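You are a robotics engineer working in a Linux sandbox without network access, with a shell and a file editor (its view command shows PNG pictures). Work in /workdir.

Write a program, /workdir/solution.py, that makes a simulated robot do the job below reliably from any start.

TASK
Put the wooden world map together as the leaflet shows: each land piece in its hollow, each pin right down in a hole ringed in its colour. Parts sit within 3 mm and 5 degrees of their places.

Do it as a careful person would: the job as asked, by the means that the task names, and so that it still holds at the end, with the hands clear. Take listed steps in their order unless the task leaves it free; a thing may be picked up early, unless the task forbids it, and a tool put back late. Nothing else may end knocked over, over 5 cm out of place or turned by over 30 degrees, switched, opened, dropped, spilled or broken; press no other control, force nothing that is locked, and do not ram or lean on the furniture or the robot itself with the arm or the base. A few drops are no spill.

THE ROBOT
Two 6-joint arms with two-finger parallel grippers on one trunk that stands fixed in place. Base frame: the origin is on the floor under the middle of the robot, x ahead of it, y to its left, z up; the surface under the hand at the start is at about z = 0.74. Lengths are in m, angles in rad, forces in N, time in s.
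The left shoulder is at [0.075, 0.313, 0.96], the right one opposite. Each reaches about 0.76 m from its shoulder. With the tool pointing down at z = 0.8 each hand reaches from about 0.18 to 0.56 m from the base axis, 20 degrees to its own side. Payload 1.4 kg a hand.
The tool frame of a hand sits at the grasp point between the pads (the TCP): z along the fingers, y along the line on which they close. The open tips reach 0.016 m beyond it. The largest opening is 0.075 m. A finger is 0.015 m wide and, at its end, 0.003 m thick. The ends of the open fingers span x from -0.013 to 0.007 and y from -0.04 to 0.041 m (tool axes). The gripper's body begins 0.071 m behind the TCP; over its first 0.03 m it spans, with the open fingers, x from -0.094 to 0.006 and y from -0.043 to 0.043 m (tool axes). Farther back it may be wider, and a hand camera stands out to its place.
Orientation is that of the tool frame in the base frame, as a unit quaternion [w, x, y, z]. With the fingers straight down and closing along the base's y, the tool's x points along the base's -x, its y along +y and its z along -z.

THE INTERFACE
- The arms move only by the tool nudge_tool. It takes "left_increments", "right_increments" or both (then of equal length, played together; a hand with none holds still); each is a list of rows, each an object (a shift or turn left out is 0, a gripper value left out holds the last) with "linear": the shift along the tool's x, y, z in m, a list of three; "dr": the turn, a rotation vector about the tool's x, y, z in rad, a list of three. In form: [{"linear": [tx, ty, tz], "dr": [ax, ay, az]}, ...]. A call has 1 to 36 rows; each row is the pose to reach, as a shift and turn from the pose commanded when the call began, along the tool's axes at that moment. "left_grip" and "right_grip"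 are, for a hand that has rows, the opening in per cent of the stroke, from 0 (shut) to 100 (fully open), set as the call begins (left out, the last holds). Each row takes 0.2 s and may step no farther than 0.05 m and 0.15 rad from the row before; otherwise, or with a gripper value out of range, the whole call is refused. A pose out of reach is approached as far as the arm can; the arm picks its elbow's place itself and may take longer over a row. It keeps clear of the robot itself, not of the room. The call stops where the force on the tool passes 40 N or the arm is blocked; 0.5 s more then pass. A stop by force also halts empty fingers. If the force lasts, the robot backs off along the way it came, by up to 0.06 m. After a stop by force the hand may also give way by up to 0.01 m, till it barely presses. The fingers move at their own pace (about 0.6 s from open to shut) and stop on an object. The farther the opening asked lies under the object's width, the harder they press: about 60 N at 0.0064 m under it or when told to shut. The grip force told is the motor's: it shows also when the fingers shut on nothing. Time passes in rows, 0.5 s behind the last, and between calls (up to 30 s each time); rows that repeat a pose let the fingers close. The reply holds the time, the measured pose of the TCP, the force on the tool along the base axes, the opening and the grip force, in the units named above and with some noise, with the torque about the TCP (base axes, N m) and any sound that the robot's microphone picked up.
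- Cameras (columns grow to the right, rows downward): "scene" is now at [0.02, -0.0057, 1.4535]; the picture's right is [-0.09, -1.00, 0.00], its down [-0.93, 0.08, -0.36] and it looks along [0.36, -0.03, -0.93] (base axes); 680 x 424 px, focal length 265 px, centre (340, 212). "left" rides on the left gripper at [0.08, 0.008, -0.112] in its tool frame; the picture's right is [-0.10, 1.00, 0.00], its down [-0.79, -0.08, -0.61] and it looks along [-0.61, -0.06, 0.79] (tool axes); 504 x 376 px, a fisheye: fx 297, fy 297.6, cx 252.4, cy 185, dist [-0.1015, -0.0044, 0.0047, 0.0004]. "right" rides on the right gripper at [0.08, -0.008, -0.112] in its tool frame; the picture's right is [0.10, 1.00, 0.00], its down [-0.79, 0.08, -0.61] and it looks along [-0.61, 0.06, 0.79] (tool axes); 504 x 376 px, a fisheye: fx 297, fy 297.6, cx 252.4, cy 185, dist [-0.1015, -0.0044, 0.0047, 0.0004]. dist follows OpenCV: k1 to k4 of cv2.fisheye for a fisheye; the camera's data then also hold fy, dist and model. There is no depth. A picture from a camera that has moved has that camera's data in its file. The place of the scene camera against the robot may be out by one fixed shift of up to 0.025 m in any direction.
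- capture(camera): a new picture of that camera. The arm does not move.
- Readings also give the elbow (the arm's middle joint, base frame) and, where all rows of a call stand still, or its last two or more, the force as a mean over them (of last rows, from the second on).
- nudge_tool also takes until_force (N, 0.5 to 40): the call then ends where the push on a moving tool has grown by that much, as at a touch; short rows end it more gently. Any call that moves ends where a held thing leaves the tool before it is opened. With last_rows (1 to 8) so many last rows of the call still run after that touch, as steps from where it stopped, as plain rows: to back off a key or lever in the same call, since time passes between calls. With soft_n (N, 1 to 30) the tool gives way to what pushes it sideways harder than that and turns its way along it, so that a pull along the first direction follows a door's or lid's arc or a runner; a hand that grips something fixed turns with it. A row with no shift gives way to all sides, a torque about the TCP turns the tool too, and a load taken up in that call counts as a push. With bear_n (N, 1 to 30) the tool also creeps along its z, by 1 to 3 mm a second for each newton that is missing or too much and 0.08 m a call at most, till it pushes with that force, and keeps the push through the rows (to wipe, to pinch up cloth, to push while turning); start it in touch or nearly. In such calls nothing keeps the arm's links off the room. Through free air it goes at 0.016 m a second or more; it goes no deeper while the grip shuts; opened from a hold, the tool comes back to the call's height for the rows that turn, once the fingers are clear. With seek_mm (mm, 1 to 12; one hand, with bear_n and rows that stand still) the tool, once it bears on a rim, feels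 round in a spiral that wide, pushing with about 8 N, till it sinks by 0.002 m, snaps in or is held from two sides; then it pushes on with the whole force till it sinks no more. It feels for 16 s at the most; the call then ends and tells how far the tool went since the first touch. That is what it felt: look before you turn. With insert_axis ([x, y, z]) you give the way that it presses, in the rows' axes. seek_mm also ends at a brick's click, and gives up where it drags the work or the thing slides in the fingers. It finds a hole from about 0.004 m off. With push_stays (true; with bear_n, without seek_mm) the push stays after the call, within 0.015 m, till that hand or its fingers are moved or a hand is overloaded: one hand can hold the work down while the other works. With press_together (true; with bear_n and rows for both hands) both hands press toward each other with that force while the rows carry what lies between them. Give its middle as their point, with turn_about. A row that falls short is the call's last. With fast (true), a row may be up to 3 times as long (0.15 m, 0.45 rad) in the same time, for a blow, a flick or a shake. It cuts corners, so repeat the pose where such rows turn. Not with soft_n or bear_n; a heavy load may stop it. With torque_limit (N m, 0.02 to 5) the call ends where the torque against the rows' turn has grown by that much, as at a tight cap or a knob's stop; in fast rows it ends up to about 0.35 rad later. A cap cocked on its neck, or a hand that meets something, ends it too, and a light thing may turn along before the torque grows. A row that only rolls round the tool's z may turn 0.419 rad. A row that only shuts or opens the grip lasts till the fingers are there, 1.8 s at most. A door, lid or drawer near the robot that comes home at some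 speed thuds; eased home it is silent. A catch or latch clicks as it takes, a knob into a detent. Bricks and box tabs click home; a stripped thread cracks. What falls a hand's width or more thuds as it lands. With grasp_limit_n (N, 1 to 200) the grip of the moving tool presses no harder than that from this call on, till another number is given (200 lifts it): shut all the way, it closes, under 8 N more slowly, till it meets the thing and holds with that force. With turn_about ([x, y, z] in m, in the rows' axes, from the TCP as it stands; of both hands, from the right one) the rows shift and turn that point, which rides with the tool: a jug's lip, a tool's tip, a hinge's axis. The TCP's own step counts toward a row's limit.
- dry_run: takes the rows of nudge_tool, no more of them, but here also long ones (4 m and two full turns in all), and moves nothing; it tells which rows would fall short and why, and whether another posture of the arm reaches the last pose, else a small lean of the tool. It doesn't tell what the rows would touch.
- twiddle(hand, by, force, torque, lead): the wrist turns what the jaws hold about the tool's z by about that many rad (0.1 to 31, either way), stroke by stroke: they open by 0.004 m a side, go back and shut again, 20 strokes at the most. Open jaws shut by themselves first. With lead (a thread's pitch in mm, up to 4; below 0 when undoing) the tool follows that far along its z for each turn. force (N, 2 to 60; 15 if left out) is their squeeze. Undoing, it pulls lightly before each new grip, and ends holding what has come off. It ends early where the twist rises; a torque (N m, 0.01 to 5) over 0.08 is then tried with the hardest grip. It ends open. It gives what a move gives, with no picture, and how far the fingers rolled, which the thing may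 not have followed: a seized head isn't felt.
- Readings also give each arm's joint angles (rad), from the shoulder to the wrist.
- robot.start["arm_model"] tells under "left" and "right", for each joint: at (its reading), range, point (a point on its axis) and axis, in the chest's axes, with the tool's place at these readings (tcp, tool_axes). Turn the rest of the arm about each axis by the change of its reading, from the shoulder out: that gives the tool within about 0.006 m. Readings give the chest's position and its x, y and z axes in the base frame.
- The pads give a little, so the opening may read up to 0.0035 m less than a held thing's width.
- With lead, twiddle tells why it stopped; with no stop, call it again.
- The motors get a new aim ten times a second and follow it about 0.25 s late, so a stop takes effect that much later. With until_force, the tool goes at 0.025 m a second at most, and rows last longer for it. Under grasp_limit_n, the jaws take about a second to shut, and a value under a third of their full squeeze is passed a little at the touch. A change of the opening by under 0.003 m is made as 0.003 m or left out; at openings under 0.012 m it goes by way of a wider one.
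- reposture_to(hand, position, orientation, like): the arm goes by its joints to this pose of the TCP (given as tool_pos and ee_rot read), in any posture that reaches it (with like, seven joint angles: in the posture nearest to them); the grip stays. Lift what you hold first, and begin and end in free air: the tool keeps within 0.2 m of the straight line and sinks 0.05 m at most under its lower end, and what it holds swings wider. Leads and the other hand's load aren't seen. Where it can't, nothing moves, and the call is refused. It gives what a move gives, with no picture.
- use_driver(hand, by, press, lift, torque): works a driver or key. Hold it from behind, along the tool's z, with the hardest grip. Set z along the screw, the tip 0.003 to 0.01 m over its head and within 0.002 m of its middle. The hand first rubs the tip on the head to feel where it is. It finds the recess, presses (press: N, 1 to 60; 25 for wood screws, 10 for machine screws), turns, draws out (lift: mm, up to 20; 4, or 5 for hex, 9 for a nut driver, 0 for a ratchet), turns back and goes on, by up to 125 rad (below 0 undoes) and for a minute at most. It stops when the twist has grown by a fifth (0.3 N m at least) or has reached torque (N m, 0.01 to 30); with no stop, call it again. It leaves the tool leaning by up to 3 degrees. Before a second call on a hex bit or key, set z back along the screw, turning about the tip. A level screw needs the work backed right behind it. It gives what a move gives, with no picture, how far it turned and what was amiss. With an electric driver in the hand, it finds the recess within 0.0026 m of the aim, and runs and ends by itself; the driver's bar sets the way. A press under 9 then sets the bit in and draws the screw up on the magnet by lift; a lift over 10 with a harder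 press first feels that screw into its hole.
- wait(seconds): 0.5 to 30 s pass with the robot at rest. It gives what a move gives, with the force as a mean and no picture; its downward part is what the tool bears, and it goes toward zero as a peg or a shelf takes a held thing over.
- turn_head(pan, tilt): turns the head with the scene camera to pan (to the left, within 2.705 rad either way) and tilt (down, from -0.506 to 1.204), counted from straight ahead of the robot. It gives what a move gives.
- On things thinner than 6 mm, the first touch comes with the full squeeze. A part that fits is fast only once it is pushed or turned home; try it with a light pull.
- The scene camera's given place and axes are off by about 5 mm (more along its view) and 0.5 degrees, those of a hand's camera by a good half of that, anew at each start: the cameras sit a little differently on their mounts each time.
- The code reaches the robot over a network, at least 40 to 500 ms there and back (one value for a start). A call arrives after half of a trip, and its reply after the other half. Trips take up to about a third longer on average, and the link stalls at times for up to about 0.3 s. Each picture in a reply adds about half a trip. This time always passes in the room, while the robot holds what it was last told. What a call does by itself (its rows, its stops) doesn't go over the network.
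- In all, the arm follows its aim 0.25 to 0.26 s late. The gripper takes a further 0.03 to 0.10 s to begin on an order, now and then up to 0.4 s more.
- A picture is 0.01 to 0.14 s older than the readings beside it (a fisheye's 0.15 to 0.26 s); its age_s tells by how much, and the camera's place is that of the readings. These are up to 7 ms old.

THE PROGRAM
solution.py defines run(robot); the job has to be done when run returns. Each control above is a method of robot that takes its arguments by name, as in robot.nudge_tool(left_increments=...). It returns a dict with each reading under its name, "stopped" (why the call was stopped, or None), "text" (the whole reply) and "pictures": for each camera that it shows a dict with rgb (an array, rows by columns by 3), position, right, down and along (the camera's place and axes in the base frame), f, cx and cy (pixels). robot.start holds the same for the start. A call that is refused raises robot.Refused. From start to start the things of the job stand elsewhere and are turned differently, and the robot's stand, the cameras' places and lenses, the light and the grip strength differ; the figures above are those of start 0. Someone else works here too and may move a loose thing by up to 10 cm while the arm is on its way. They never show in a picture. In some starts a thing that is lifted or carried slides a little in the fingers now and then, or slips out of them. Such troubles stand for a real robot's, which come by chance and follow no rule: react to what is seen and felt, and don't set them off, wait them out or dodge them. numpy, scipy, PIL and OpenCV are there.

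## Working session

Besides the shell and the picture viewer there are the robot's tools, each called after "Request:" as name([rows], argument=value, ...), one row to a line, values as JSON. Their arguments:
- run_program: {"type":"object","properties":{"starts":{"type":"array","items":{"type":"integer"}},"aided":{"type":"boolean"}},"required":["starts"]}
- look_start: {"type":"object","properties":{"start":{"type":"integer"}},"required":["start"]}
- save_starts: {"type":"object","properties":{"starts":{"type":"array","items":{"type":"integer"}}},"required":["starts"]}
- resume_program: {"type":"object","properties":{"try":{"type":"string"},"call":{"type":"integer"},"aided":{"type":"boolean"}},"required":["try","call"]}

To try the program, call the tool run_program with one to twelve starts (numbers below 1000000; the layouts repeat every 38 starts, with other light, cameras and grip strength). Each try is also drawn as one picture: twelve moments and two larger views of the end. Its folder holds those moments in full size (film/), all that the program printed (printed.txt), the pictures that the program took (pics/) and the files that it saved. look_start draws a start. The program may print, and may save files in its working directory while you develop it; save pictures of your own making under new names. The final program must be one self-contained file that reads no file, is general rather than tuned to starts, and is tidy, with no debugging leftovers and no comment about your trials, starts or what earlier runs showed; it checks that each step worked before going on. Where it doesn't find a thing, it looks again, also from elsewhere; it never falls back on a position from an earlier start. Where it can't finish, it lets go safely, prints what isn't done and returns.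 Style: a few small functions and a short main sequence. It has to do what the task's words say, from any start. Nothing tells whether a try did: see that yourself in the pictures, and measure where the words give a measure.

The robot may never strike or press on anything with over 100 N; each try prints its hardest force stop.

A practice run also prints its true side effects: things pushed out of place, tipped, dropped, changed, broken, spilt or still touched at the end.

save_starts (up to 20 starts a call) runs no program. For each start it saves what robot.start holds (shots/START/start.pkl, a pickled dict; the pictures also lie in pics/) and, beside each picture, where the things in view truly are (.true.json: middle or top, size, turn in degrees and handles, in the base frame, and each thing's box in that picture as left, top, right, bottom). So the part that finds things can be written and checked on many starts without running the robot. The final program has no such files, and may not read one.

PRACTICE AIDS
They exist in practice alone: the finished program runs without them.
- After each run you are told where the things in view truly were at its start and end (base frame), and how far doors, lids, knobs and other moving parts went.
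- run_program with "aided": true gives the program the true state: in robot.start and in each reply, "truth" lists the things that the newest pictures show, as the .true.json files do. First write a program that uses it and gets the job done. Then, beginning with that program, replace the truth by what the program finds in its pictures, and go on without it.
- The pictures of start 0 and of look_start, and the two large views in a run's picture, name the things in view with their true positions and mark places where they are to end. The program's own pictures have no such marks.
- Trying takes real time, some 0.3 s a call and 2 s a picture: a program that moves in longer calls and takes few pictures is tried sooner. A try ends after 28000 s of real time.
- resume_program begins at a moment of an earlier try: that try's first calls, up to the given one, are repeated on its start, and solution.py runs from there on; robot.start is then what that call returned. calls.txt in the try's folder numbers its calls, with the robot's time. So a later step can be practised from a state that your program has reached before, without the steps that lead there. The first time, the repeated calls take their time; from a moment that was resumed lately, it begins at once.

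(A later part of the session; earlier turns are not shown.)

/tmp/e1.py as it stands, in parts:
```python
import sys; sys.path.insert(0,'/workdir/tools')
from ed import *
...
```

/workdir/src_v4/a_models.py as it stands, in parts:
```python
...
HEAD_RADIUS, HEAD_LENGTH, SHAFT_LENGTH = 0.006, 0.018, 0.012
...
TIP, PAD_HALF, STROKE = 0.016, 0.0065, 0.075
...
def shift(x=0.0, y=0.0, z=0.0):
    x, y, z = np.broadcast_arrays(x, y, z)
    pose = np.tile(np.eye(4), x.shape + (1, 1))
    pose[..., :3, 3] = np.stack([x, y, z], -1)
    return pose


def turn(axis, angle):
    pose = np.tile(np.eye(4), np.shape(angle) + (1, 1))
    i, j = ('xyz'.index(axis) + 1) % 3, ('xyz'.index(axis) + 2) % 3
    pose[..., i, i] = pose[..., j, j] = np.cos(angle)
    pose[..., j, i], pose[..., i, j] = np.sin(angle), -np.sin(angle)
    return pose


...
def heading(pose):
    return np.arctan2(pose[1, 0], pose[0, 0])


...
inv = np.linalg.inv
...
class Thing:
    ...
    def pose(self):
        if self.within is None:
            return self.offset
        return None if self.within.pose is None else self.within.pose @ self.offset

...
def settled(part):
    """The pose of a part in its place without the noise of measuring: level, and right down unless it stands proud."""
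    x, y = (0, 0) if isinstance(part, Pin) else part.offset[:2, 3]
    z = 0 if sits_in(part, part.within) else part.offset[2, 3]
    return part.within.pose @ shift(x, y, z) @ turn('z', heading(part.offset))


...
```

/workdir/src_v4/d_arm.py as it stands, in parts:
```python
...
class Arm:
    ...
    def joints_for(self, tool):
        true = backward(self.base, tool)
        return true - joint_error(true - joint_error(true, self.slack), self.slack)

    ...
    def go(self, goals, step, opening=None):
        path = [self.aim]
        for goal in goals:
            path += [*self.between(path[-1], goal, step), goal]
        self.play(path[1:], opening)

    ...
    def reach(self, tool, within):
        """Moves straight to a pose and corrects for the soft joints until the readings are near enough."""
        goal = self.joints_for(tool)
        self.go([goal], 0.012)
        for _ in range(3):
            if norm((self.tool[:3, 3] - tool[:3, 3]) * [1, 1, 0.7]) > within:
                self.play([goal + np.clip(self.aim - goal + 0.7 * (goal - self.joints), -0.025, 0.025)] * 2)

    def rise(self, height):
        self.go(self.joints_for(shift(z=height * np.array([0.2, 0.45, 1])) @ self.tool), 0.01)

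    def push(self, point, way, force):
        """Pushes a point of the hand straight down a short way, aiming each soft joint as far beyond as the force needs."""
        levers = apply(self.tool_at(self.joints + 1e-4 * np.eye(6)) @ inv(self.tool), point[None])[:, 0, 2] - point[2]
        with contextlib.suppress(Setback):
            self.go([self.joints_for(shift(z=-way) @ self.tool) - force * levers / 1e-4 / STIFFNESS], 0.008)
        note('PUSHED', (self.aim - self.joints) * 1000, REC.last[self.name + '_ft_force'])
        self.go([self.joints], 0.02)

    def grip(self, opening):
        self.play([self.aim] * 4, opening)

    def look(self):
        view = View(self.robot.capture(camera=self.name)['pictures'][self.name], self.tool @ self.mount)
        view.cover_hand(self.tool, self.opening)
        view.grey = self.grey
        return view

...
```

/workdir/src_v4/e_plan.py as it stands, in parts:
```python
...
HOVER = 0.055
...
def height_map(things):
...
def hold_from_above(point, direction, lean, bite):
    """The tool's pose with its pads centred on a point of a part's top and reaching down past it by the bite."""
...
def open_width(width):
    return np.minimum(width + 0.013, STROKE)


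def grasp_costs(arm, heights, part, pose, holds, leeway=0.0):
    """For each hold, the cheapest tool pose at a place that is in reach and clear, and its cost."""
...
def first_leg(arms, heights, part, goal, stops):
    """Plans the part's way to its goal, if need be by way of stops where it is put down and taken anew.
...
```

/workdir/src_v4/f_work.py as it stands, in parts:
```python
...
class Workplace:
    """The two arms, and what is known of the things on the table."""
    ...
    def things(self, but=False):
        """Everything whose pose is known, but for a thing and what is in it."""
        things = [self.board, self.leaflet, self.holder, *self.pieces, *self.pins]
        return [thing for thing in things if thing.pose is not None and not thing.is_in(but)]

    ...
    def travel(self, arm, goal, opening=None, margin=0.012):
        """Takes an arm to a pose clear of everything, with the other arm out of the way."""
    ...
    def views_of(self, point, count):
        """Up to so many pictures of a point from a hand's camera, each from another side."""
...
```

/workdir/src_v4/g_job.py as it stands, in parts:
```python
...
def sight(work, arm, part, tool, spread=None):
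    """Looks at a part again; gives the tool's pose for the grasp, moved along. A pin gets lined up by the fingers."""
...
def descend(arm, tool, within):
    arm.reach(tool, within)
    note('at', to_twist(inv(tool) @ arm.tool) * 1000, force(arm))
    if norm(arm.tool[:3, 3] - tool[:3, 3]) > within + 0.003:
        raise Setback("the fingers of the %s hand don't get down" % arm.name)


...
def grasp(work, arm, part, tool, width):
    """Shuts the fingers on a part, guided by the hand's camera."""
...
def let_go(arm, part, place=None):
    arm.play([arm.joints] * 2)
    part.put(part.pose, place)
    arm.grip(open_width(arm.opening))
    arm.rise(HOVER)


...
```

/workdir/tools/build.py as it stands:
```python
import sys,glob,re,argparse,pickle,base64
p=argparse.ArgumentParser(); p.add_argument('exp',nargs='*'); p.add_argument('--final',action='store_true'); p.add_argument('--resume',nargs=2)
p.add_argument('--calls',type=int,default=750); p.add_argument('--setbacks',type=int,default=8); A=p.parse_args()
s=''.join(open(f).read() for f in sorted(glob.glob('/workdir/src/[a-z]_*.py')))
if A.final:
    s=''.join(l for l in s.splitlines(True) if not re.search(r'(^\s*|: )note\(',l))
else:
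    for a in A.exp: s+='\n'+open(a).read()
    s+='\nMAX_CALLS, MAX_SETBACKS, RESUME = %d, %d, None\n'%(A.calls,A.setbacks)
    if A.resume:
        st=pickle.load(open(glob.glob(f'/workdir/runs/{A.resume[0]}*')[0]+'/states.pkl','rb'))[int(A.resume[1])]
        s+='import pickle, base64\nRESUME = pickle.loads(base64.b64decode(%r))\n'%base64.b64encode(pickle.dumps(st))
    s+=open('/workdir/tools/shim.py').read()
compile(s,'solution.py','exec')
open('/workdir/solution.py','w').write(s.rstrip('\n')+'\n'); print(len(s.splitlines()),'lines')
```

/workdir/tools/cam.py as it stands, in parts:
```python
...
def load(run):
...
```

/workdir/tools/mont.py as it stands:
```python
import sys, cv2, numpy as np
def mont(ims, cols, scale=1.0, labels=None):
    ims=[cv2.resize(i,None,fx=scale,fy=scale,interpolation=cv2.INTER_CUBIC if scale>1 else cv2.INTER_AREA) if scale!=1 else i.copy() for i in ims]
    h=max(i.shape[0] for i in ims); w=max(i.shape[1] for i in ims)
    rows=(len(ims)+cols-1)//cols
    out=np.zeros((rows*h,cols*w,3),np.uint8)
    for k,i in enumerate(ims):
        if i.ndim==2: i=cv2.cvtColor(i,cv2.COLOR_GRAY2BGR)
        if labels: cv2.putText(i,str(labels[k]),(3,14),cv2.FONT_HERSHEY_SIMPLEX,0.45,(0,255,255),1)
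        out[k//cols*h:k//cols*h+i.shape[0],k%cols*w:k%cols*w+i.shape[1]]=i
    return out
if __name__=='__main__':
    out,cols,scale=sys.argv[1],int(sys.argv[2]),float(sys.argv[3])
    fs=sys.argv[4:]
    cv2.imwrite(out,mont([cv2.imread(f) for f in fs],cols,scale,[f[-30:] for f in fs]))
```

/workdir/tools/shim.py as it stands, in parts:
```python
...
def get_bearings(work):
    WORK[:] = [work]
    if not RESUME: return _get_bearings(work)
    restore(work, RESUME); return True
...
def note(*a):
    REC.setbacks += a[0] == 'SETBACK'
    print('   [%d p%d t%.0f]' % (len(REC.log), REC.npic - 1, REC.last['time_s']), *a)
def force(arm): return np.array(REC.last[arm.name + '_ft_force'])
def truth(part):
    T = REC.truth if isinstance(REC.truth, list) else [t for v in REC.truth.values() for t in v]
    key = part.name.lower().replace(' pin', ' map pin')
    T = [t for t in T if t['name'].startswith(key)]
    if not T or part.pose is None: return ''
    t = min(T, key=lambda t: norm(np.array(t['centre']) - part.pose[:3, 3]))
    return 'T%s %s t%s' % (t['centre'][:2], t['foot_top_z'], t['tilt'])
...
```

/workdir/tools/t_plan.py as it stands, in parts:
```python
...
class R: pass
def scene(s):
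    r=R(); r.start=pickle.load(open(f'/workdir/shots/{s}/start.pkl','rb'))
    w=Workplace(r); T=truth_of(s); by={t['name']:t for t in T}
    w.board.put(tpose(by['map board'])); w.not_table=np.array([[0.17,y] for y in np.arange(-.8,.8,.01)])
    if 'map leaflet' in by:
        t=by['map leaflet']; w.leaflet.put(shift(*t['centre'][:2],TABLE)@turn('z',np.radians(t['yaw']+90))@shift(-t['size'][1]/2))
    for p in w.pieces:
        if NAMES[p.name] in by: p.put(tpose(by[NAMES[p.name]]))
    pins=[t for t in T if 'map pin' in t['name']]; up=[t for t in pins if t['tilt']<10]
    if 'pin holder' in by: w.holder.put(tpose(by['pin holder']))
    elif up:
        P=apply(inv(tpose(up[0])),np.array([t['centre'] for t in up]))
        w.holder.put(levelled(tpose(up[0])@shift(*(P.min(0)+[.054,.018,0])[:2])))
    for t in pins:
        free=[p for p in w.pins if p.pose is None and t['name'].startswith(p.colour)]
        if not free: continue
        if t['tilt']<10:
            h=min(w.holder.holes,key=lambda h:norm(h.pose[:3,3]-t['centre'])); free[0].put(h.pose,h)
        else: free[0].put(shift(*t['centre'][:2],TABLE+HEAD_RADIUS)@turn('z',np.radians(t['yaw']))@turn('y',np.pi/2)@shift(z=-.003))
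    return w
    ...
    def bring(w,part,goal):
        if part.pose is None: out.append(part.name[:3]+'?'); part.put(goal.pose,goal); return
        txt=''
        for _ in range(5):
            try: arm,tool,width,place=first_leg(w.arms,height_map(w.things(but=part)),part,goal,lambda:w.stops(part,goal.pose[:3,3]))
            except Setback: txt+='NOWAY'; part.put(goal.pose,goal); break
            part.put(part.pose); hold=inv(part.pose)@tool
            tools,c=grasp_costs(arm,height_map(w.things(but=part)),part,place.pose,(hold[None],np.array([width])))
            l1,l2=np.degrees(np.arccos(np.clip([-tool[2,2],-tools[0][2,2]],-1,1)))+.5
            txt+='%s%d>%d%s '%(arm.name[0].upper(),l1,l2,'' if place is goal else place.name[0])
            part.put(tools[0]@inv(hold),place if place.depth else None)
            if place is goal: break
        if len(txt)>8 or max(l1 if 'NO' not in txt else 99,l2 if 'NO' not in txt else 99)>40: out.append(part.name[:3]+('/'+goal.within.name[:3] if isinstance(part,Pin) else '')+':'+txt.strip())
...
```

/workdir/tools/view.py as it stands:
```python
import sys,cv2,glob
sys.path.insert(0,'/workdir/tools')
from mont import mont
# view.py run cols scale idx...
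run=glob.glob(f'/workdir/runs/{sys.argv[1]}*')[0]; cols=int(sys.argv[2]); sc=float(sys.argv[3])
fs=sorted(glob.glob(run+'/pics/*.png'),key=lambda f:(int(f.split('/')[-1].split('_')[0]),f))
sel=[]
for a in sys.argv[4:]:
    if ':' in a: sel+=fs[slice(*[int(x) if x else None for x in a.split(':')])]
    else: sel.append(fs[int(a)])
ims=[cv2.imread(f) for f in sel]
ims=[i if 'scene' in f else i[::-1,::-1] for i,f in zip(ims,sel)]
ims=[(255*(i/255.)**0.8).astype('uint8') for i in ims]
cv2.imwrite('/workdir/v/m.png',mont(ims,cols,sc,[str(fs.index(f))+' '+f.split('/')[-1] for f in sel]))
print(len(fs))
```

```bash
cd /workdir && cat > tools/ed.py <<'E'
def _p(f): return '/workdir/'+f if '/' in f else '/workdir/src/%s.py'%f
def sub(f,a,b,c=1):
    f=_p(f); s=open(f).read(); assert a in s,(f,a); open(f,'w').write(s.replace(a,b,c))
def between(f,a,b,new):
    f=_p(f); s=open(f).read(); i=s.index(a); j=s.index(b,i+1) if b else len(s); open(f,'w').write(s[:i]+new+s[j:])
E
python /tmp/e1.py && python - <<'E'
import re
f='/workdir/tools/t_plan.py'; s=open(f).read()
s=s.replace("def scene(s):\n    r=R()","def scene(s):\n    flip=s>=100; s%=100\n    r=R()").replace("np.radians(t['yaw']))@turn('y'","np.radians(t['yaw']+(-90 if flip else 90)))@turn('y'")
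s=s.replace("(hold[None],np.array([width])))","(hold[None],np.array([width])),notes[-1][-1])").replace("txt+='%s%d>%d%s '%(arm.name[0].upper(),","txt+='%s%d>%d%s '%(arm.name[0].upper()+'!'*(notes[-1][-1]>0)+'='*int(abs(width-.03)<1e-9),")
open(f,'w').write(s)
E
(python tools/t_plan.py 7 8 9 17 20 22 24 26 27 34 > /tmp/a.txt 2>&1 &  python tools/t_plan.py 107 108 109 117 120 122 124 126 127 > /tmp/b.txt 2>&1; wait); cat /tmp/a.txt /tmp/b.txt
```

```text
7 2s yel/Afr:L30>30s L40>50h L0>0
8 2s blu/Aus:L45>45 | gre/Asi:L40>40
9 3s gre/Asi:L40>40 | yel/Asi:L=34>34s L45>45 | yel? | red? | gre? | blu? | red?
17 3s blu/Aus:L0>0s L45>45 | yel/Asi:L45>45h L17>17
20 3s yel/Asi:L0>0s L40>50h L0>0 | yel/Afr:L0>0s L40>50h L0>0
22 2s yel/Asi:L0>0s L40>50h L0>0
24 1s blu/Aus:L40>50h L17>17 | yel?
26 4s Sou:L23>23s L0>0 | blu/Aus:L0>0s L45>45 | gre/Asi:L40>40
27 5s Eur:R34>34s R0>0 | blu/Aus:L0>0h R34>34 | gre/Asi:L0>0h R34>34 | yel/Asi:L0>0s L45>45 | yel?
34 5s Gre:L0>0s R17>17 | blu/Aus:L45>45 | gre/Asi:L50>50 | yel/Asi:L40>40 | yel? | red/Eur:L40>40 | red?
107 2s yel/Afr:L30>30s L45>45h L0>0
108 2s blu/Aus:L45>45 | gre/Asi:L40>40
109 3s gre/Asi:L40>40 | yel/Asi:L=34>34s L45>45 | yel? | red? | gre? | blu? | red?
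117 3s blu/Aus:L40>50h L26>26 | yel/Asi:L15>15s L40>50h L17>17
120 2s yel/Asi:L40>50h L0>0 | yel/Afr:L40>50h L0>0
122 1s yel/Asi:L40>50h L0>0
124 1s blu/Aus:L40>50h L17>17 | yel?
126 4s Sou:L23>23s L0>0 | blu/Aus:L0>0s L45>45 | gre/Asi:L40>40
127 5s Eur:R34>34s R0>0 | blu/Aus:L0>0h R34>34 | gre/Asi:L0>0h R34>34 | yel/Asi:L0>0s L45>45 | yel?
```

```bash
cd /workdir && for d in runs/01[5-8]*; do echo "== $d"; grep -h "plan.*pin\|CHECK.*pin" $d/printed.txt | awk '/plan/{p=$0; n=split($0,a," "); l=a[n]; h=a[n-2]; next} p!=""{printf "%s h%s l%s %s| ", $5,h,l,$NF; p=""}'; echo; done; grep -n "yellow pin" runs/018_start34/printed.txt | grep "INSERT\|CHECK\|plan" | cut -c1-200;  grep -n PUSHED runs/018_start34/printed.txt
```

```text
== runs/015_start1

== runs/015_start2

== runs/015_start3

== runs/015_start4

== runs/016_start1

== runs/017_start1
blue h4 l0.61 t0| green h14 l0.87 t1| yellow h4 l0.60 t4| 
== runs/017_start2
blue h14 l0.70 t3| green h3 l0.46 t0| yellow h2 l0.31 t1| yellow h0 l0.01 t0| red h2 l0.31 t1| green h0 l0.00 t1| blue h0 l0.01 t1| red h0 l0.02 t0| 
== runs/017_start20

== runs/017_start3

== runs/017_start7

== runs/017_start8
blue h4 l0.60 t1| green h14 l0.88 t2| yellow h4 l0.61 t1| 
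== runs/018_start20
blue h2 l0.30 t0| green h2 l0.30 t0| yellow h10 l0.78 t1| yellow h9 l0.70 t0| yellow h2 l0.30 t0| red h2 l0.30 t0| red h2 l0.30 t0| green h0 l0.00 t0| blue h0 l0.01 t0| red h0 l0.00 t0| 
== runs/018_start22
blue h2 l0.30 t0| green h2 l0.30 t0| yellow h0 l0.01 t0| 
== runs/018_start26

== runs/018_start34
blue h14 l0.87 t1| green h14 l0.87 t1| yellow h14 l0.87 t2| yellow h10 l0.78 t4| yellow h0 l0.02 t4| red h14 l0.87 t1| green h3 l0.45 t0| blue h3 l0.44 t1| red h3 l0.44 t0| 
== runs/018_start7
blue h3 l0.45 t1| green h3 l0.44 t1| yellow h3 l0.44 t1| 
== runs/018_start9
blue h4 l0.60 t0| 
381:   [303 p112 t580] plan yellow pin left to hole in Asia [ 0.45 -0.22] cost 1.78 hold 14 lean 0.87
398:   [318 p117 t601] INSERT yellow pin [ 2.81 -0.48 21.4 ] [14.24  8.78  4.1 ] [ 0.1  0.1 -0.3] T[0.461, -0.216] [0.778, 0.808] t1
402:   [320 p118 t604] INSERT yellow pin [ 5.04 -5.25 11.79] [46.19  4.28  3.22] [-0.7  0.6  1.6] T[0.464, -0.22] [0.768, 0.798] t3
406:   [322 p119 t609] INSERT yellow pin [-0.79  1.69  7.82] [30.22  7.46  1.72] [-2.8  3.7  2.8] T[0.458, -0.213] [0.765, 0.795] t2
412:   [325 p120 t618] INSERT yellow pin [-0.55 -0.09  0.08] [39.69  0.16  4.95] [-2.9  2.6  1.9] T[0.458, -0.213] [0.756, 0.786] t1
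416:   [329 p121 t623] CHECK yellow pin [-0.21 -0.17  0.36] [ 1.63  0.14 -0.02] top 0.4 T[0.458, -0.213] [0.756, 0.786] t2
461:   [336 p124 t636] plan yellow pin left to hole in Africa [ 0.38 -0.16] cost 2.23 hold 10 lean 0.78
474:   [351 p128 t663] INSERT yellow pin [ 3.44  0.51 15.05] [-1.89  9.99  5.8 ] [-2.6  1.2  0. ] T[0.398, -0.152] [0.77, 0.801] t0
478:   [353 p129 t666] INSERT yellow pin [ 1.45  0.5  10.34] [-6.73  5.64  0.13] [-2.2  2.6  5.5] T[0.396, -0.152] [0.766, 0.796] t1
482:   [355 p130 t670] INSERT yellow pin [ 0.82 -0.16 11.01] [-2.34  3.23 -0.42] [-2.3  3.3  5.2] T[0.395, -0.153] [0.766, 0.796] t0
486:   [357 p131 t675] INSERT yellow pin [ 1.16 -4.72 12.92] [  8.19 -10.79  -0.82] [1.9 2.1 7.3] T[0.396, -0.157] [0.768, 0.798] t1
490:   [359 p132 t679] INSERT yellow pin [-2.27 -1.84 13.04] [  6.49 -11.9   -4.98] [-2.   2.3  5.9] T[0.392, -0.154] [0.768, 0.798] t1
494:   [361 p133 t684] INSERT yellow pin [-2.92 -1.16 13.06] [  4.76 -12.38  -5.27] [-3.3  1.5  5.4] T[0.391, -0.153] [0.768, 0.798] t1
498:   [363 p134 t688] INSERT yellow pin [ 0.76 -0.67 12.44] [ -5.08 -10.06  -0.91] [-1.7  0.8  6.5] T[0.395, -0.153] [0.767, 0.798] t1
502:   [365 p135 t692] INSERT yellow pin [ 0.24  3.29 11.98] [  0.57 -13.81   7.88] [-3.   2.4  6.8] T[0.394, -0.149] [0.768, 0.798] t1
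507:   [368 p136 t701] INSERT yellow pin [0.68 1.56 1.47] [-4.95 89.34 15.54] [-5.2  3.7  0.7] T[0.395, -0.15] [0.756, 0.787] t4
511:   [372 p137 t707] CHECK yellow pin [-0.77  0.08  5.18] [-0.07  1.29 -0.89] top 5.2 T[0.395, -0.151] [0.756, 0.787] t4
515:   [372 p137 t707] plan yellow pin right to hole in Africa [ 0.38 -0.16] cost 0.02 hold 0 lean 0.02
527:   [381 p140 t730] CHECK yellow pin [ 0.01 -0.18 -4.11] [-0.86  2.29  0.06] top -4.1 T[0.395, -0.151] [0.756, 0.787] t4
759:   [510 p187 t964] CHECK yellow pin [-0.04 -0.13 -4.73] [-1.01  2.82  0.14] top -4.7 T[0.395, -0.151] [0.756, 0.787] t4
778:   [512 p188 t966] CHECK yellow pin [ 0.11 -0.24 -0.83] [-1.46  2.65  0.06] top -0.8 T[0.458, -0.213] [0.756, 0.786] t1
328:   [270 p101 t527] PUSHED [0. 0. 0. 0. 0. 0.] [-3.3, 8.0, 5.1]
368:   [297 p110 t574] PUSHED [0. 0. 0. 0. 0. 0.] [-4.4, 6.8, 5.9]
408:   [323 p119 t617] PUSHED [0. 0. 0. 0. 0. 0.] [-7.3, 10.1, 8.9]
503:   [366 p135 t698] PUSHED [ 21.44 194.41 104.88  19.38 366.08 -22.93] [-1.9, -2.0, 31.3]
558:   [400 p147 t774] PUSHED [0. 0. 0. 0. 0. 0.] [-6.6, 8.1, 6.4]
593:   [424 p155 t808] PUSHED [  2.23 154.71 101.64 192.78  11.73  -2.18] [0.2, -0.2, 25.9]
627:   [446 p163 t843] PUSHED [  3.17 162.55 112.44 176.55  14.37  -0.18] [-0.8, 0.6, 26.6]
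661:   [468 p171 t876] PUSHED [ -1.07 158.8  104.22 184.94  -0.04   1.07] [-0.4, 0.7, 26.1]
```

```bash
cd /workdir && (python tools/t_plan.py 0 1 2 3 4 5 6 10 11 12 13 14 15 16 > /tmp/a.txt 2>&1 &  python tools/t_plan.py 18 19 21 23 25 28 29 30 31 32 33 35 36 37 > /tmp/b.txt 2>&1; wait); cat /tmp/a.txt /tmp/b.txt
```

```text
0 2s Aus:R34>34s R0>0 | yel? | yel? | red? | red?
1 1s gre/Asi:L40>40
2 0s 
3 2s blu/Aus:L45>45 | gre/Asi:L45>45
4 0s 
5 3s blu/Aus:L40>40 | gre/Asi:L40>40
6 1s 
10 2s blu/Aus:L40>40 | gre/Asi:L40>40
11 1s 
12 1s 
13 2s blu/Aus:L40>40 | gre/Asi:L40>40
14 2s blu/Aus:L45>45 | gre/Asi:L50>50 | yel/Asi:L40>40
15 2s 
16 1s 
18 3s Sou:L0>0s R17>17 | Nor:L0>0s R0>0
19 1s 
21 2s blu/Aus:L40>40 | gre/Asi:L45>45
23 3s Aus:R50>50s R0>0 | gre/Asi:L40>40
25 3s Gre:R34>34s R0>0 | blu/Aus:L40>40 | gre/Asi:L40>40 | yel?
28 2s blu/Aus:L40>40 | gre/Asi:L40>40
29 1s 
30 1s 
31 2s Aus:R43>43s R0>0
32 2s blu/Aus:R45>45 | gre/Asi:R40>40
33 2s Aus:R43>43s R0>0
35 1s blu/Aus:L40>40
36 2s Aus:R50>50s R0>0
37 2s blu/Aus:L50>50 | gre/Asi:R40>40
```

```bash
cd /workdir && grep -n "BRING" runs/018_start34/printed.txt | tail -4; cat > tools/x_tilt.py <<'E'
def _run(robot):
    work = Workplace(robot); get_bearings(work)
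    pin = [p for p in work.pins if p.colour == 'yellow' and p.within.within.name == 'Africa'][0]
    def report(tag, arm):
        arm.look(); note('X', tag, (arm.tool[:3, 3] - t0) * 1000, force(arm), truth(pin), truth(pin.within.within))
    arm, tool, width, place = first_leg(work.arms, height_map(work.things(but=pin)), pin, pin.within, lambda: [])
    work.travel(arm, shift(z=HOVER) @ tool, open_width(width))
    grasp(work, arm, pin, tool, width)
    base = arm.tool; t0 = base[:3, 3]; report('gripped', arm)
    for dx, dy in [(0, -.003), (0, -.006), (0, -.012), (0, 0), (0, .006), (0, .014), (0,0), (.006, 0), (.014, 0)]:
        arm.go([arm.joints_for(shift(dx, dy, -0.004) @ base)], 0.004); report((dx, dy), arm)
    arm.grip(0.03); report('open', arm)
    arm.rise(0.05); arm.grip(0.0)
    top = pin.within.pose[:3, 3] + [0, 0, HEAD_LENGTH + TIP]
    arm.reach(shift(*(top - t0 + [0, 0, .003])) @ base, 0.001); report('over', arm)
    arm.push(arm.tool[:3, 3], 0.003, 25); report('pressed', arm)
    arm.rise(0.05); report('up', arm)
E
python - <<'E'
f='/workdir/tools/build.py'; s=open(f).read()
s=s.replace("    for a in A.exp: s+='\\n'+open(a).read()\n","").replace("    s+=open('/workdir/tools/shim.py').read()\n","    s+=open('/workdir/tools/shim.py').read()\n    for a in A.exp: s+='\\n'+open(a).read()\n")
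open(f,'w').write(s)
E
python -c "
import pickle; s=pickle.load(open('/workdir/runs/018_start34/states.pkl','rb')); print([k for k in s if 370<k<390])"; python tools/build.py tools/x_tilt.py --resume 018_start34 381
```

```text
531:   [381 p140 t730] BRING red pin hole in Europe cpu 37
570:   [406 p149 t780] BRING green pin hole in South America cpu 38
605:   [430 p157 t816] BRING blue pin hole in North America cpu 39
639:   [452 p165 t851] BRING red pin hole in North America cpu 39
[372, 376, 378, 381, 384, 386]
1582 lines
```

Request:
resume_program(try="018_start34", call=381, aided=true)

```text
start 34: the program ran to its end; ended at 765 s after 40 calls; force stops 0; side effects: none; picture: runs/019_start34/film.png
truly, at the start (base frame, m): map board middle [0.44, -0.128, 0.749], turned -91.0 degrees; north america piece middle [0.357, 0.211, 0.756], turned -88.0 degrees; south america piece middle [0.484, 0.324, 0.747], turned -3.0 degrees; greenland piece middle [0.49, 0.222, 0.747], turned 103.0 degrees; africa piece middle [0.422, -0.429, 0.756], turned -84.0 degrees; europe piece middle [0.39, -0.593, 0.747], turned 177.0 degrees; asia piece middle [0.273, -0.516, 0.756], turned -93.0 degrees; australia piece middle [0.485, -0.547, 0.747], turned -167.0 degrees; blue map pin middle [0.593, 0.246, 0.761], turned -96.0 degrees; green map pin middle [0.589, 0.21, 0.761], turned -96.0 degrees; red map pin middle [0.585, 0.174, 0.761], turned -96.0 degrees; yellow map pin middle [0.581, 0.138, 0.761], turned -96.0 degrees; blue map pin middle [0.629, 0.242, 0.761], turned -96.0 degrees; green map pin middle [0.625, 0.206, 0.761], turned -96.0 degrees
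truly, at the end (base frame, m): map board middle [0.44, -0.128, 0.749], turned -91.0 degrees; north america piece middle [0.483, 0.009, 0.77], turned -92.0 degrees; south america piece middle [0.392, -0.052, 0.761], turned -91.0 degrees; greenland piece middle [0.524, -0.07, 0.761], turned -90.0 degrees; africa piece middle [0.422, -0.14, 0.77], turned -91.0 degrees; europe piece middle [0.498, -0.152, 0.761], turned -91.0 degrees; asia piece middle [0.477, -0.249, 0.77], turned -92.0 degrees; australia piece middle [0.38, -0.278, 0.761], turned -91.0 degrees; blue map pin middle [0.381, -0.279, 0.771], turned -152.0 degrees; green map pin middle [0.463, -0.252, 0.771], turned -141.0 degrees; red map pin middle [0.585, 0.174, 0.761], turned -96.0 degrees; yellow map pin middle [0.458, -0.213, 0.771], turned -131.0 degrees; blue map pin middle [0.628, 0.241, 0.761], turned -96.0 degrees; green map pin middle [0.624, 0.206, 0.761], turned -96.0 degrees; red map pin middle [0.621, 0.17, 0.761], turned -96.0 degrees; yellow map pin middle [0.396, -0.151, 0.771], turned -30.0 degrees
                                                                                                                                                                                                                                                                                                                                                                                                                                                                                                                                                                                                                                                                                                                                                                                                                                                                                                                                                                                                                                                                                                                                                                                                                                                                                                                                                     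                                                                                                                                                                                                                                                                                                                                                                                                                                                                                                                                                                                                                                                                                                                                                                                                                                                                                                                                                                                                                                                                          
real 121 s, cpu 2 s, setbacks 0 undone ['the green pin of South America', 'the red pin of North America', 'the blue pin of North America', 'the red pin of Europe']
```

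```bash
cd /workdir && grep " X \|STOP\|SOUND\|PUSH\| at \|width" runs/019_start34/printed.txt | cut -c1-220; python tools/view.py 019_start34 4 0.75 -8: 
```

```text
   [3 p1 t734] at [-0.63  0.82 -2.82  0.05 -4.55 -4.02] [-0.9  0.7  0.6]
   [6 p2 t736] at [-0.82 -0.02 -1.01 -0.09 -4.55 -2.05] [0.  0.6 0.4]
   [7 p2 t738] width 12.0 11.1
   [9 p4 t738] X gripped [0. 0. 0.] [-0.1  1.   0.1] T[0.395, -0.152] [0.756, 0.787] t3 T[0.421, -0.141] [0.754, 0.786] t0
   [11 p5 t739] X (0, -0.003) [ 0.05 -0.58 -0.24] [0.2 1.1 2. ] T[0.395, -0.152] [0.756, 0.787] t3 T[0.421, -0.141] [0.754, 0.786] t0
   [13 p6 t740] X (0, -0.006) [ 0.02 -1.03 -0.22] [0.4 0.7 2.2] T[0.395, -0.152] [0.756, 0.787] t4 T[0.421, -0.141] [0.754, 0.786] t0
   [15 p7 t741] X (0, -0.012) [ 0.1  -2.38 -0.1 ] [0.2 3.6 1.9] T[0.395, -0.152] [0.756, 0.787] t4 T[0.421, -0.141] [0.754, 0.787] t0
   [17 p8 t743] X (0, 0) [-0.51  0.65 -0.17] [1.8 0.4 0.4] T[0.396, -0.152] [0.756, 0.787] t3 T[0.421, -0.141] [0.754, 0.786] t0
   [19 p9 t744] X (0, 0.006) [-0.65  3.54 -0.02] [-1.   0.3  0.7] T[0.395, -0.15] [0.756, 0.787] t3 T[0.421, -0.14] [0.754, 0.786] t0
   [21 p10 t746] X (0, 0.014) [-0.71  5.11 -0.01] [-0.7 -2.2  2.2] T[0.395, -0.15] [0.756, 0.787] t3 T[0.421, -0.14] [0.754, 0.786] t0
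   [23 p11 t747] X (0, 0) [ 0.17  1.52 -0.22] [1.2 0.1 2.1] T[0.395, -0.15] [0.756, 0.787] t3 T[0.421, -0.14] [0.754, 0.786] t0
   [25 p12 t749] X (0.006, 0) [ 0.99  0.42 -0.36] [-3.1 -0.4  2.4] T[0.396, -0.15] [0.756, 0.787] t2 T[0.422, -0.14] [0.754, 0.786] t0
   [27 p13 t750] X (0.014, 0) [ 2.31  0.23 -0.31] [-2.2  0.8  0.4] T[0.396, -0.151] [0.756, 0.786] t1 T[0.422, -0.14] [0.754, 0.786] t0
   [29 p14 t752] X open [11.32  1.59 -2.43] [-1.4 -0.3 -0.6] T[0.396, -0.151] [0.756, 0.786] t1 T[0.422, -0.14] [0.754, 0.786] t0
   [35 p15 t759] X over [ 2.62  1.56 13.41] [-0.6 -0.5  0.6] T[0.396, -0.151] [0.756, 0.786] t1 T[0.422, -0.14] [0.754, 0.786] t0
   [36 p15 t761] PUSHED [  -1.24   97.91   51.44 -101.61   -8.55   -0.58] [0.5, 1.4, 23.5]
   [38 p16 t763] X pressed [ 2.97  0.55 11.2 ] [1.1 0.9 1.2] T[0.396, -0.151] [0.756, 0.786] t1 T[0.422, -0.14] [0.754, 0.786] t0
   [40 p17 t765] X up [ 1.63 -0.32 60.41] [-0.9 -0.1 -0.7] T[0.396, -0.151] [0.756, 0.786] t1 T[0.422, -0.14] [0.754, 0.786] t0
18
```

```bash
cd /workdir && cat > tools/x_tilt.py <<'E'
def _run(robot):
    work = Workplace(robot); get_bearings(work)
    for name in ('Africa', 'Asia'):
        pin = [p for p in work.pins if p.colour == 'yellow' and p.within.within.name == name][0]
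        def report(tag, arm):
            arm.look(); note('X', tag, (arm.tool[:3, 3] - t0) * 1000, force(arm), truth(pin), truth(pin.within.within))
        arm, tool, width, place = first_leg(work.arms, height_map(work.things(but=pin)), pin, pin.within, lambda: [])
        work.travel(arm, shift(z=HOVER) @ tool, open_width(width))
        grasp(work, arm, pin, tool, width)
        base = arm.tool; t0 = base[:3, 3]; report('gripped', arm)
        arm.push(pin.pose[:3, 3], 0.0, 30); report('pressed', arm)
        let_go(arm, pin, place); report('up', arm)
    # how far can a pin be tilted
    descend(arm, base, 0.002); arm.grip(0)
    foot = shift(*pin.pose[:3, 3]) @ shift(z=-0.006)
    for a in (0.1, 0.2, 0.35):
        arm.go([arm.joints_for(shift(z=-.005) @ foot @ turn('z', heading(base)) @ turn('x', a) @ turn('z', -heading(base)) @ inv(foot) @ base)], 0.004); report(a, arm)
    let_go(arm, pin, place); report('up', arm)
E
python tools/build.py tools/x_tilt.py --resume 018_start34 381
```

```text
1583 lines
```

Request:
resume_program(try="018_start34", call=381, aided=true)

```text
start 34: the program ran to its end; ended at 777 s after 45 calls; force stops 0; side effects: none; picture: runs/020_start34/film.png
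truly, at the start (base frame, m): map board middle [0.44, -0.128, 0.749], turned -91.0 degrees; north america piece middle [0.357, 0.211, 0.756], turned -88.0 degrees; south america piece middle [0.484, 0.324, 0.747], turned -3.0 degrees; greenland piece middle [0.49, 0.222, 0.747], turned 103.0 degrees; africa piece middle [0.422, -0.429, 0.756], turned -84.0 degrees; europe piece middle [0.39, -0.593, 0.747], turned 177.0 degrees; asia piece middle [0.273, -0.516, 0.756], turned -93.0 degrees; australia piece middle [0.485, -0.547, 0.747], turned -167.0 degrees; blue map pin middle [0.593, 0.246, 0.761], turned -96.0 degrees; green map pin middle [0.589, 0.21, 0.761], turned -96.0 degrees; red map pin middle [0.585, 0.174, 0.761], turned -96.0 degrees; yellow map pin middle [0.581, 0.138, 0.761], turned -96.0 degrees; blue map pin middle [0.629, 0.242, 0.761], turned -96.0 degrees; green map pin middle [0.625, 0.206, 0.761], turned -96.0 degrees
truly, at the end (base frame, m): map board middle [0.44, -0.128, 0.749], turned -91.0 degrees; north america piece middle [0.483, 0.009, 0.77], turned -92.0 degrees; south america piece middle [0.392, -0.052, 0.761], turned -91.0 degrees; greenland piece middle [0.524, -0.07, 0.761], turned -90.0 degrees; africa piece middle [0.421, -0.141, 0.77], turned -91.0 degrees; europe piece middle [0.498, -0.152, 0.761], turned -91.0 degrees; asia piece middle [0.477, -0.249, 0.77], turned -92.0 degrees; australia piece middle [0.38, -0.278, 0.761], turned -91.0 degrees; blue map pin middle [0.381, -0.279, 0.771], turned -152.0 degrees; green map pin middle [0.462, -0.252, 0.771], turned -141.0 degrees; red map pin middle [0.585, 0.174, 0.761], turned -96.0 degrees; yellow map pin middle [0.457, -0.212, 0.772], turned -132.0 degrees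; blue map pin middle [0.628, 0.241, 0.761], turned -96.0 degrees; green map pin middle [0.624, 0.206, 0.761], turned -96.0 degrees; red map pin middle [0.621, 0.17, 0.761], turned -96.0 degrees; yellow map pin middle [0.396, -0.151, 0.771], turned -31.0 degrees
                                                                                                                                                                                                                                                                                                                                                                                                                                                                                                                                                                                                                                                                                                                                                                                                                                                                                                                                                                                                                                                                                                                                                                                                                                                                                                                                                                                                                                                                                                                                                                                                                                                                                                                                                                                                                                                                                                                                                                                                                                                                                                                                                                                                                         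                                                                                                                                                                                                      
real 112 s, cpu 2 s, setbacks 0 undone ['the green pin of South America', 'the red pin of North America', 'the blue pin of North America', 'the red pin of Europe']
```

```bash
cd /workdir && grep " X \|STOP\|SOUND\|PUSH\| at \|width" runs/020_start34/printed.txt | cut -c1-220
```

```text
   [3 p1 t734] at [-0.66  1.01 -2.27 -0.34 -2.62 -8.3 ] [-0.4 -0.7  0.4]
   [6 p2 t736] at [ 0.96  0.45  0.78 -0.23 -2.67 -2.03] [ 0.1  0.1 -0.8]
   [7 p2 t738] width 12.0 10.9
   [9 p4 t738] X gripped [0. 0. 0.] [-0.2 -0.6  0.3] T[0.395, -0.151] [0.756, 0.787] t3 T[0.421, -0.141] [0.754, 0.787] t1
   [10 p4 t740] PUSHED [  -1.08  114.76   57.2  -109.    -12.97   -0.5 ] [-0.9, 0.6, 25.9]
   [12 p5 t742] X pressed [ 0.37  0.86 -0.66] [ 0.9 -0.4 -0.4] T[0.396, -0.151] [0.756, 0.787] t3 T[0.422, -0.14] [0.754, 0.786] t0
   [16 p6 t747] X up [-1.75 -0.02 52.83] [ 0.2 -0.3 -0.9] T[0.396, -0.151] [0.756, 0.787] t3 T[0.421, -0.141] [0.754, 0.786] t0
   [19 p7 t751] at [-1.59 -0.07 -3.82  0.58 -4.75 -1.28] [0.7 0.2 1. ]
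   [22 p8 t753] at [ 0.04  0.22 -0.29  0.54 -0.8  -1.22] [0.2 0.4 0. ]
   [23 p8 t755] width 12.0 10.9
   [25 p10 t755] X gripped [0. 0. 0.] [-1.3  0.2  0.6] T[0.458, -0.213] [0.756, 0.786] t1 T[0.477, -0.249] [0.754, 0.786] t0
   [26 p10 t758] PUSHED [  -0.48  129.62   59.96 -110.67  -11.84    1.35] [-1.8, -0.2, 25.5]
   [28 p11 t759] X pressed [ 0.43 -0.98 -0.57] [0.4 0.  1. ] T[0.458, -0.213] [0.756, 0.786] t0 T[0.477, -0.249] [0.754, 0.786] t0
   [32 p12 t764] X up [-1.02 -1.03 52.92] [-0.4 -0.5 -0.6] T[0.458, -0.213] [0.756, 0.786] t0 T[0.477, -0.249] [0.754, 0.786] t0
   [34 p12 t767] at [ 1.29 -0.02  0.04  1.82  4.02  0.01] [-0.7 -0.8  0.5]
   [37 p13 t770] X 0.1 [-1.09  2.74  0.84] [-0.9 -1.   0.9] T[0.458, -0.212] [0.756, 0.788] t5 T[0.477, -0.249] [0.754, 0.789] t1
   [39 p14 t771] X 0.2 [-1.45  6.2   3.01] [-1.  -0.5  3. ] T[0.457, -0.211] [0.758, 0.791] t10 T[0.477, -0.248] [0.753, 0.8] t4
   [41 p15 t772] X 0.35 [-1.43 11.7   8.21] [ 0.3 -1.1  3.9] T[0.457, -0.207] [0.764, 0.798] t19 T[0.478, -0.243] [0.751, 0.826] t13
   [45 p16 t777] X up [-2.87 10.98 63.27] [ 0.5  0.5 -0.5] T[0.457, -0.212] [0.756, 0.787] t6 T[0.477, -0.249] [0.754, 0.786] t0
```

```bash
cd /workdir && tail -2 runs/020_start34/calls.txt | cut -c1-150; cat > tools/x_tilt.py <<'E'
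def _run(robot):
    work = Workplace(robot); get_bearings(work)
    for name in ('Asia', 'Africa'):
        pin = [p for p in work.pins if p.colour == 'yellow' and p.within.within.name == name][0]
        def report(tag, arm):
            arm.look(); note('X', tag, (arm.tool[:3, 3] - t0) * 1000, force(arm), truth(pin), truth(pin.within.within))
        for view in work.views_of(pin.pose[:3, 3], 3): pass
        hold = hold_from_above(np.array([0, 0, HEAD_LENGTH]), 0.15, 0.0006)
        arm = work.arms[1]
        tools, costs = grasp_costs(arm, height_map(work.things(but=pin)), pin, settled(pin), (hold[None], np.array([-0.013])))
        work.travel(arm, shift(z=0.03) @ tools[0], 0.0)
        tool = sight(work, arm, pin, tools[0]); t0 = tool[:3, 3]
        arm.reach(shift(z=0.004) @ tool, 0.001); report('over', arm)
        arm.push(pin.pose[:3, 3], 0.004, 30); report('pressed', arm)
        arm.rise(0.04); report('up', arm)
E
python tools/build.py tools/x_tilt.py --resume 020_start34 45
```

```text
425 777.3 s nudge_tool
426 777.3 s capture
1580 lines
```

Request:
resume_program(try="020_start34", call=426, aided=true)

```text
start 34: the program ran to its end; ended at 832 s after 35 calls; force stops 0; side effects: none; picture: runs/021_start34/film.png
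truly, at the start (base frame, m): map board middle [0.44, -0.128, 0.749], turned -91.0 degrees; north america piece middle [0.357, 0.211, 0.756], turned -88.0 degrees; south america piece middle [0.484, 0.324, 0.747], turned -3.0 degrees; greenland piece middle [0.49, 0.222, 0.747], turned 103.0 degrees; africa piece middle [0.422, -0.429, 0.756], turned -84.0 degrees; europe piece middle [0.39, -0.593, 0.747], turned 177.0 degrees; asia piece middle [0.273, -0.516, 0.756], turned -93.0 degrees; australia piece middle [0.485, -0.547, 0.747], turned -167.0 degrees; blue map pin middle [0.593, 0.246, 0.761], turned -96.0 degrees; green map pin middle [0.589, 0.21, 0.761], turned -96.0 degrees; red map pin middle [0.585, 0.174, 0.761], turned -96.0 degrees; yellow map pin middle [0.581, 0.138, 0.761], turned -96.0 degrees; blue map pin middle [0.629, 0.242, 0.761], turned -96.0 degrees; green map pin middle [0.625, 0.206, 0.761], turned -96.0 degrees
truly, at the end (base frame, m): map board middle [0.44, -0.128, 0.749], turned -91.0 degrees; north america piece middle [0.483, 0.009, 0.77], turned -92.0 degrees; south america piece middle [0.392, -0.052, 0.761], turned -91.0 degrees; greenland piece middle [0.524, -0.07, 0.761], turned -90.0 degrees; africa piece middle [0.421, -0.141, 0.77], turned -91.0 degrees; europe piece middle [0.498, -0.152, 0.761], turned -91.0 degrees; asia piece middle [0.477, -0.249, 0.77], turned -92.0 degrees; australia piece middle [0.38, -0.278, 0.761], turned -91.0 degrees; blue map pin middle [0.381, -0.279, 0.771], turned -152.0 degrees; green map pin middle [0.462, -0.252, 0.771], turned -141.0 degrees; red map pin middle [0.585, 0.174, 0.761], turned -96.0 degrees; yellow map pin middle [0.457, -0.212, 0.771], turned -132.0 degrees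; blue map pin middle [0.628, 0.241, 0.761], turned -96.0 degrees; green map pin middle [0.624, 0.206, 0.761], turned -96.0 degrees; red map pin middle [0.621, 0.17, 0.761], turned -96.0 degrees; yellow map pin middle [0.396, -0.151, 0.771], turned -31.0 degrees
                                                                                                                                                                                                                                                                                                                                                                                                                                                                                                                                                                                                                                                                                                                                                                                                                                                                                                                                                                                                                                                                                                                                                                                                                                                                                                                                                                                                                                                                                                                                                                                                                                                                                                                                                                                                                                                                                                                                                                                                                                                                                                                                                                                                                         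                                                                                                                                                                                                       
real 84 s, cpu 1 s, setbacks 0 undone ['the green pin of South America', 'the red pin of North America', 'the blue pin of North America', 'the red pin of Europe']
```

```bash
cd /workdir && grep " X \|STOP\|SOUND\|PUSH\| at \|width\|Setb\|rror" runs/021_start34/printed.txt | cut -c1-220
```

```text
   [13 p5 t798] X over [-1.1   0.25  3.92] [-0.9 -1.3  0.6] T[0.457, -0.212] [0.756, 0.787] t6 T[0.477, -0.249] [0.754, 0.786] t0
   [14 p5 t801] PUSHED [ -0.76 130.61  67.97 -36.17   0.65  -1.69] [-0.7, -0.2, 26.9]
   [16 p6 t802] X pressed [-2.74 -0.63  0.98] [-0.7  1.2  2.2] T[0.457, -0.212] [0.756, 0.787] t4 T[0.477, -0.249] [0.754, 0.786] t0
   [18 p7 t805] X up [-3.78 -1.37 38.66] [1.1 0.  0.9] T[0.457, -0.212] [0.756, 0.787] t4 T[0.477, -0.249] [0.754, 0.786] t0
   [30 p12 t825] X over [ 0.25 -0.09  3.72] [-0.9  0.2  0.4] T[0.396, -0.151] [0.756, 0.787] t3 T[0.421, -0.141] [0.754, 0.786] t0
   [31 p12 t827] PUSHED [ -1.17 117.97  67.78 -34.56   1.82  -0.74] [-1.0, 0.5, 26.3]
   [33 p13 t829] X pressed [-1.36 -0.37  1.21] [-1.3 -1.3  0.8] T[0.396, -0.151] [0.756, 0.786] t2 T[0.421, -0.141] [0.754, 0.786] t0
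   [35 p14 t832] X up [-3.33 -1.68 39.38] [ 0.7  0.1 -0.4] T[0.396, -0.151] [0.756, 0.786] t2 T[0.421, -0.141] [0.754, 0.786] t0
```

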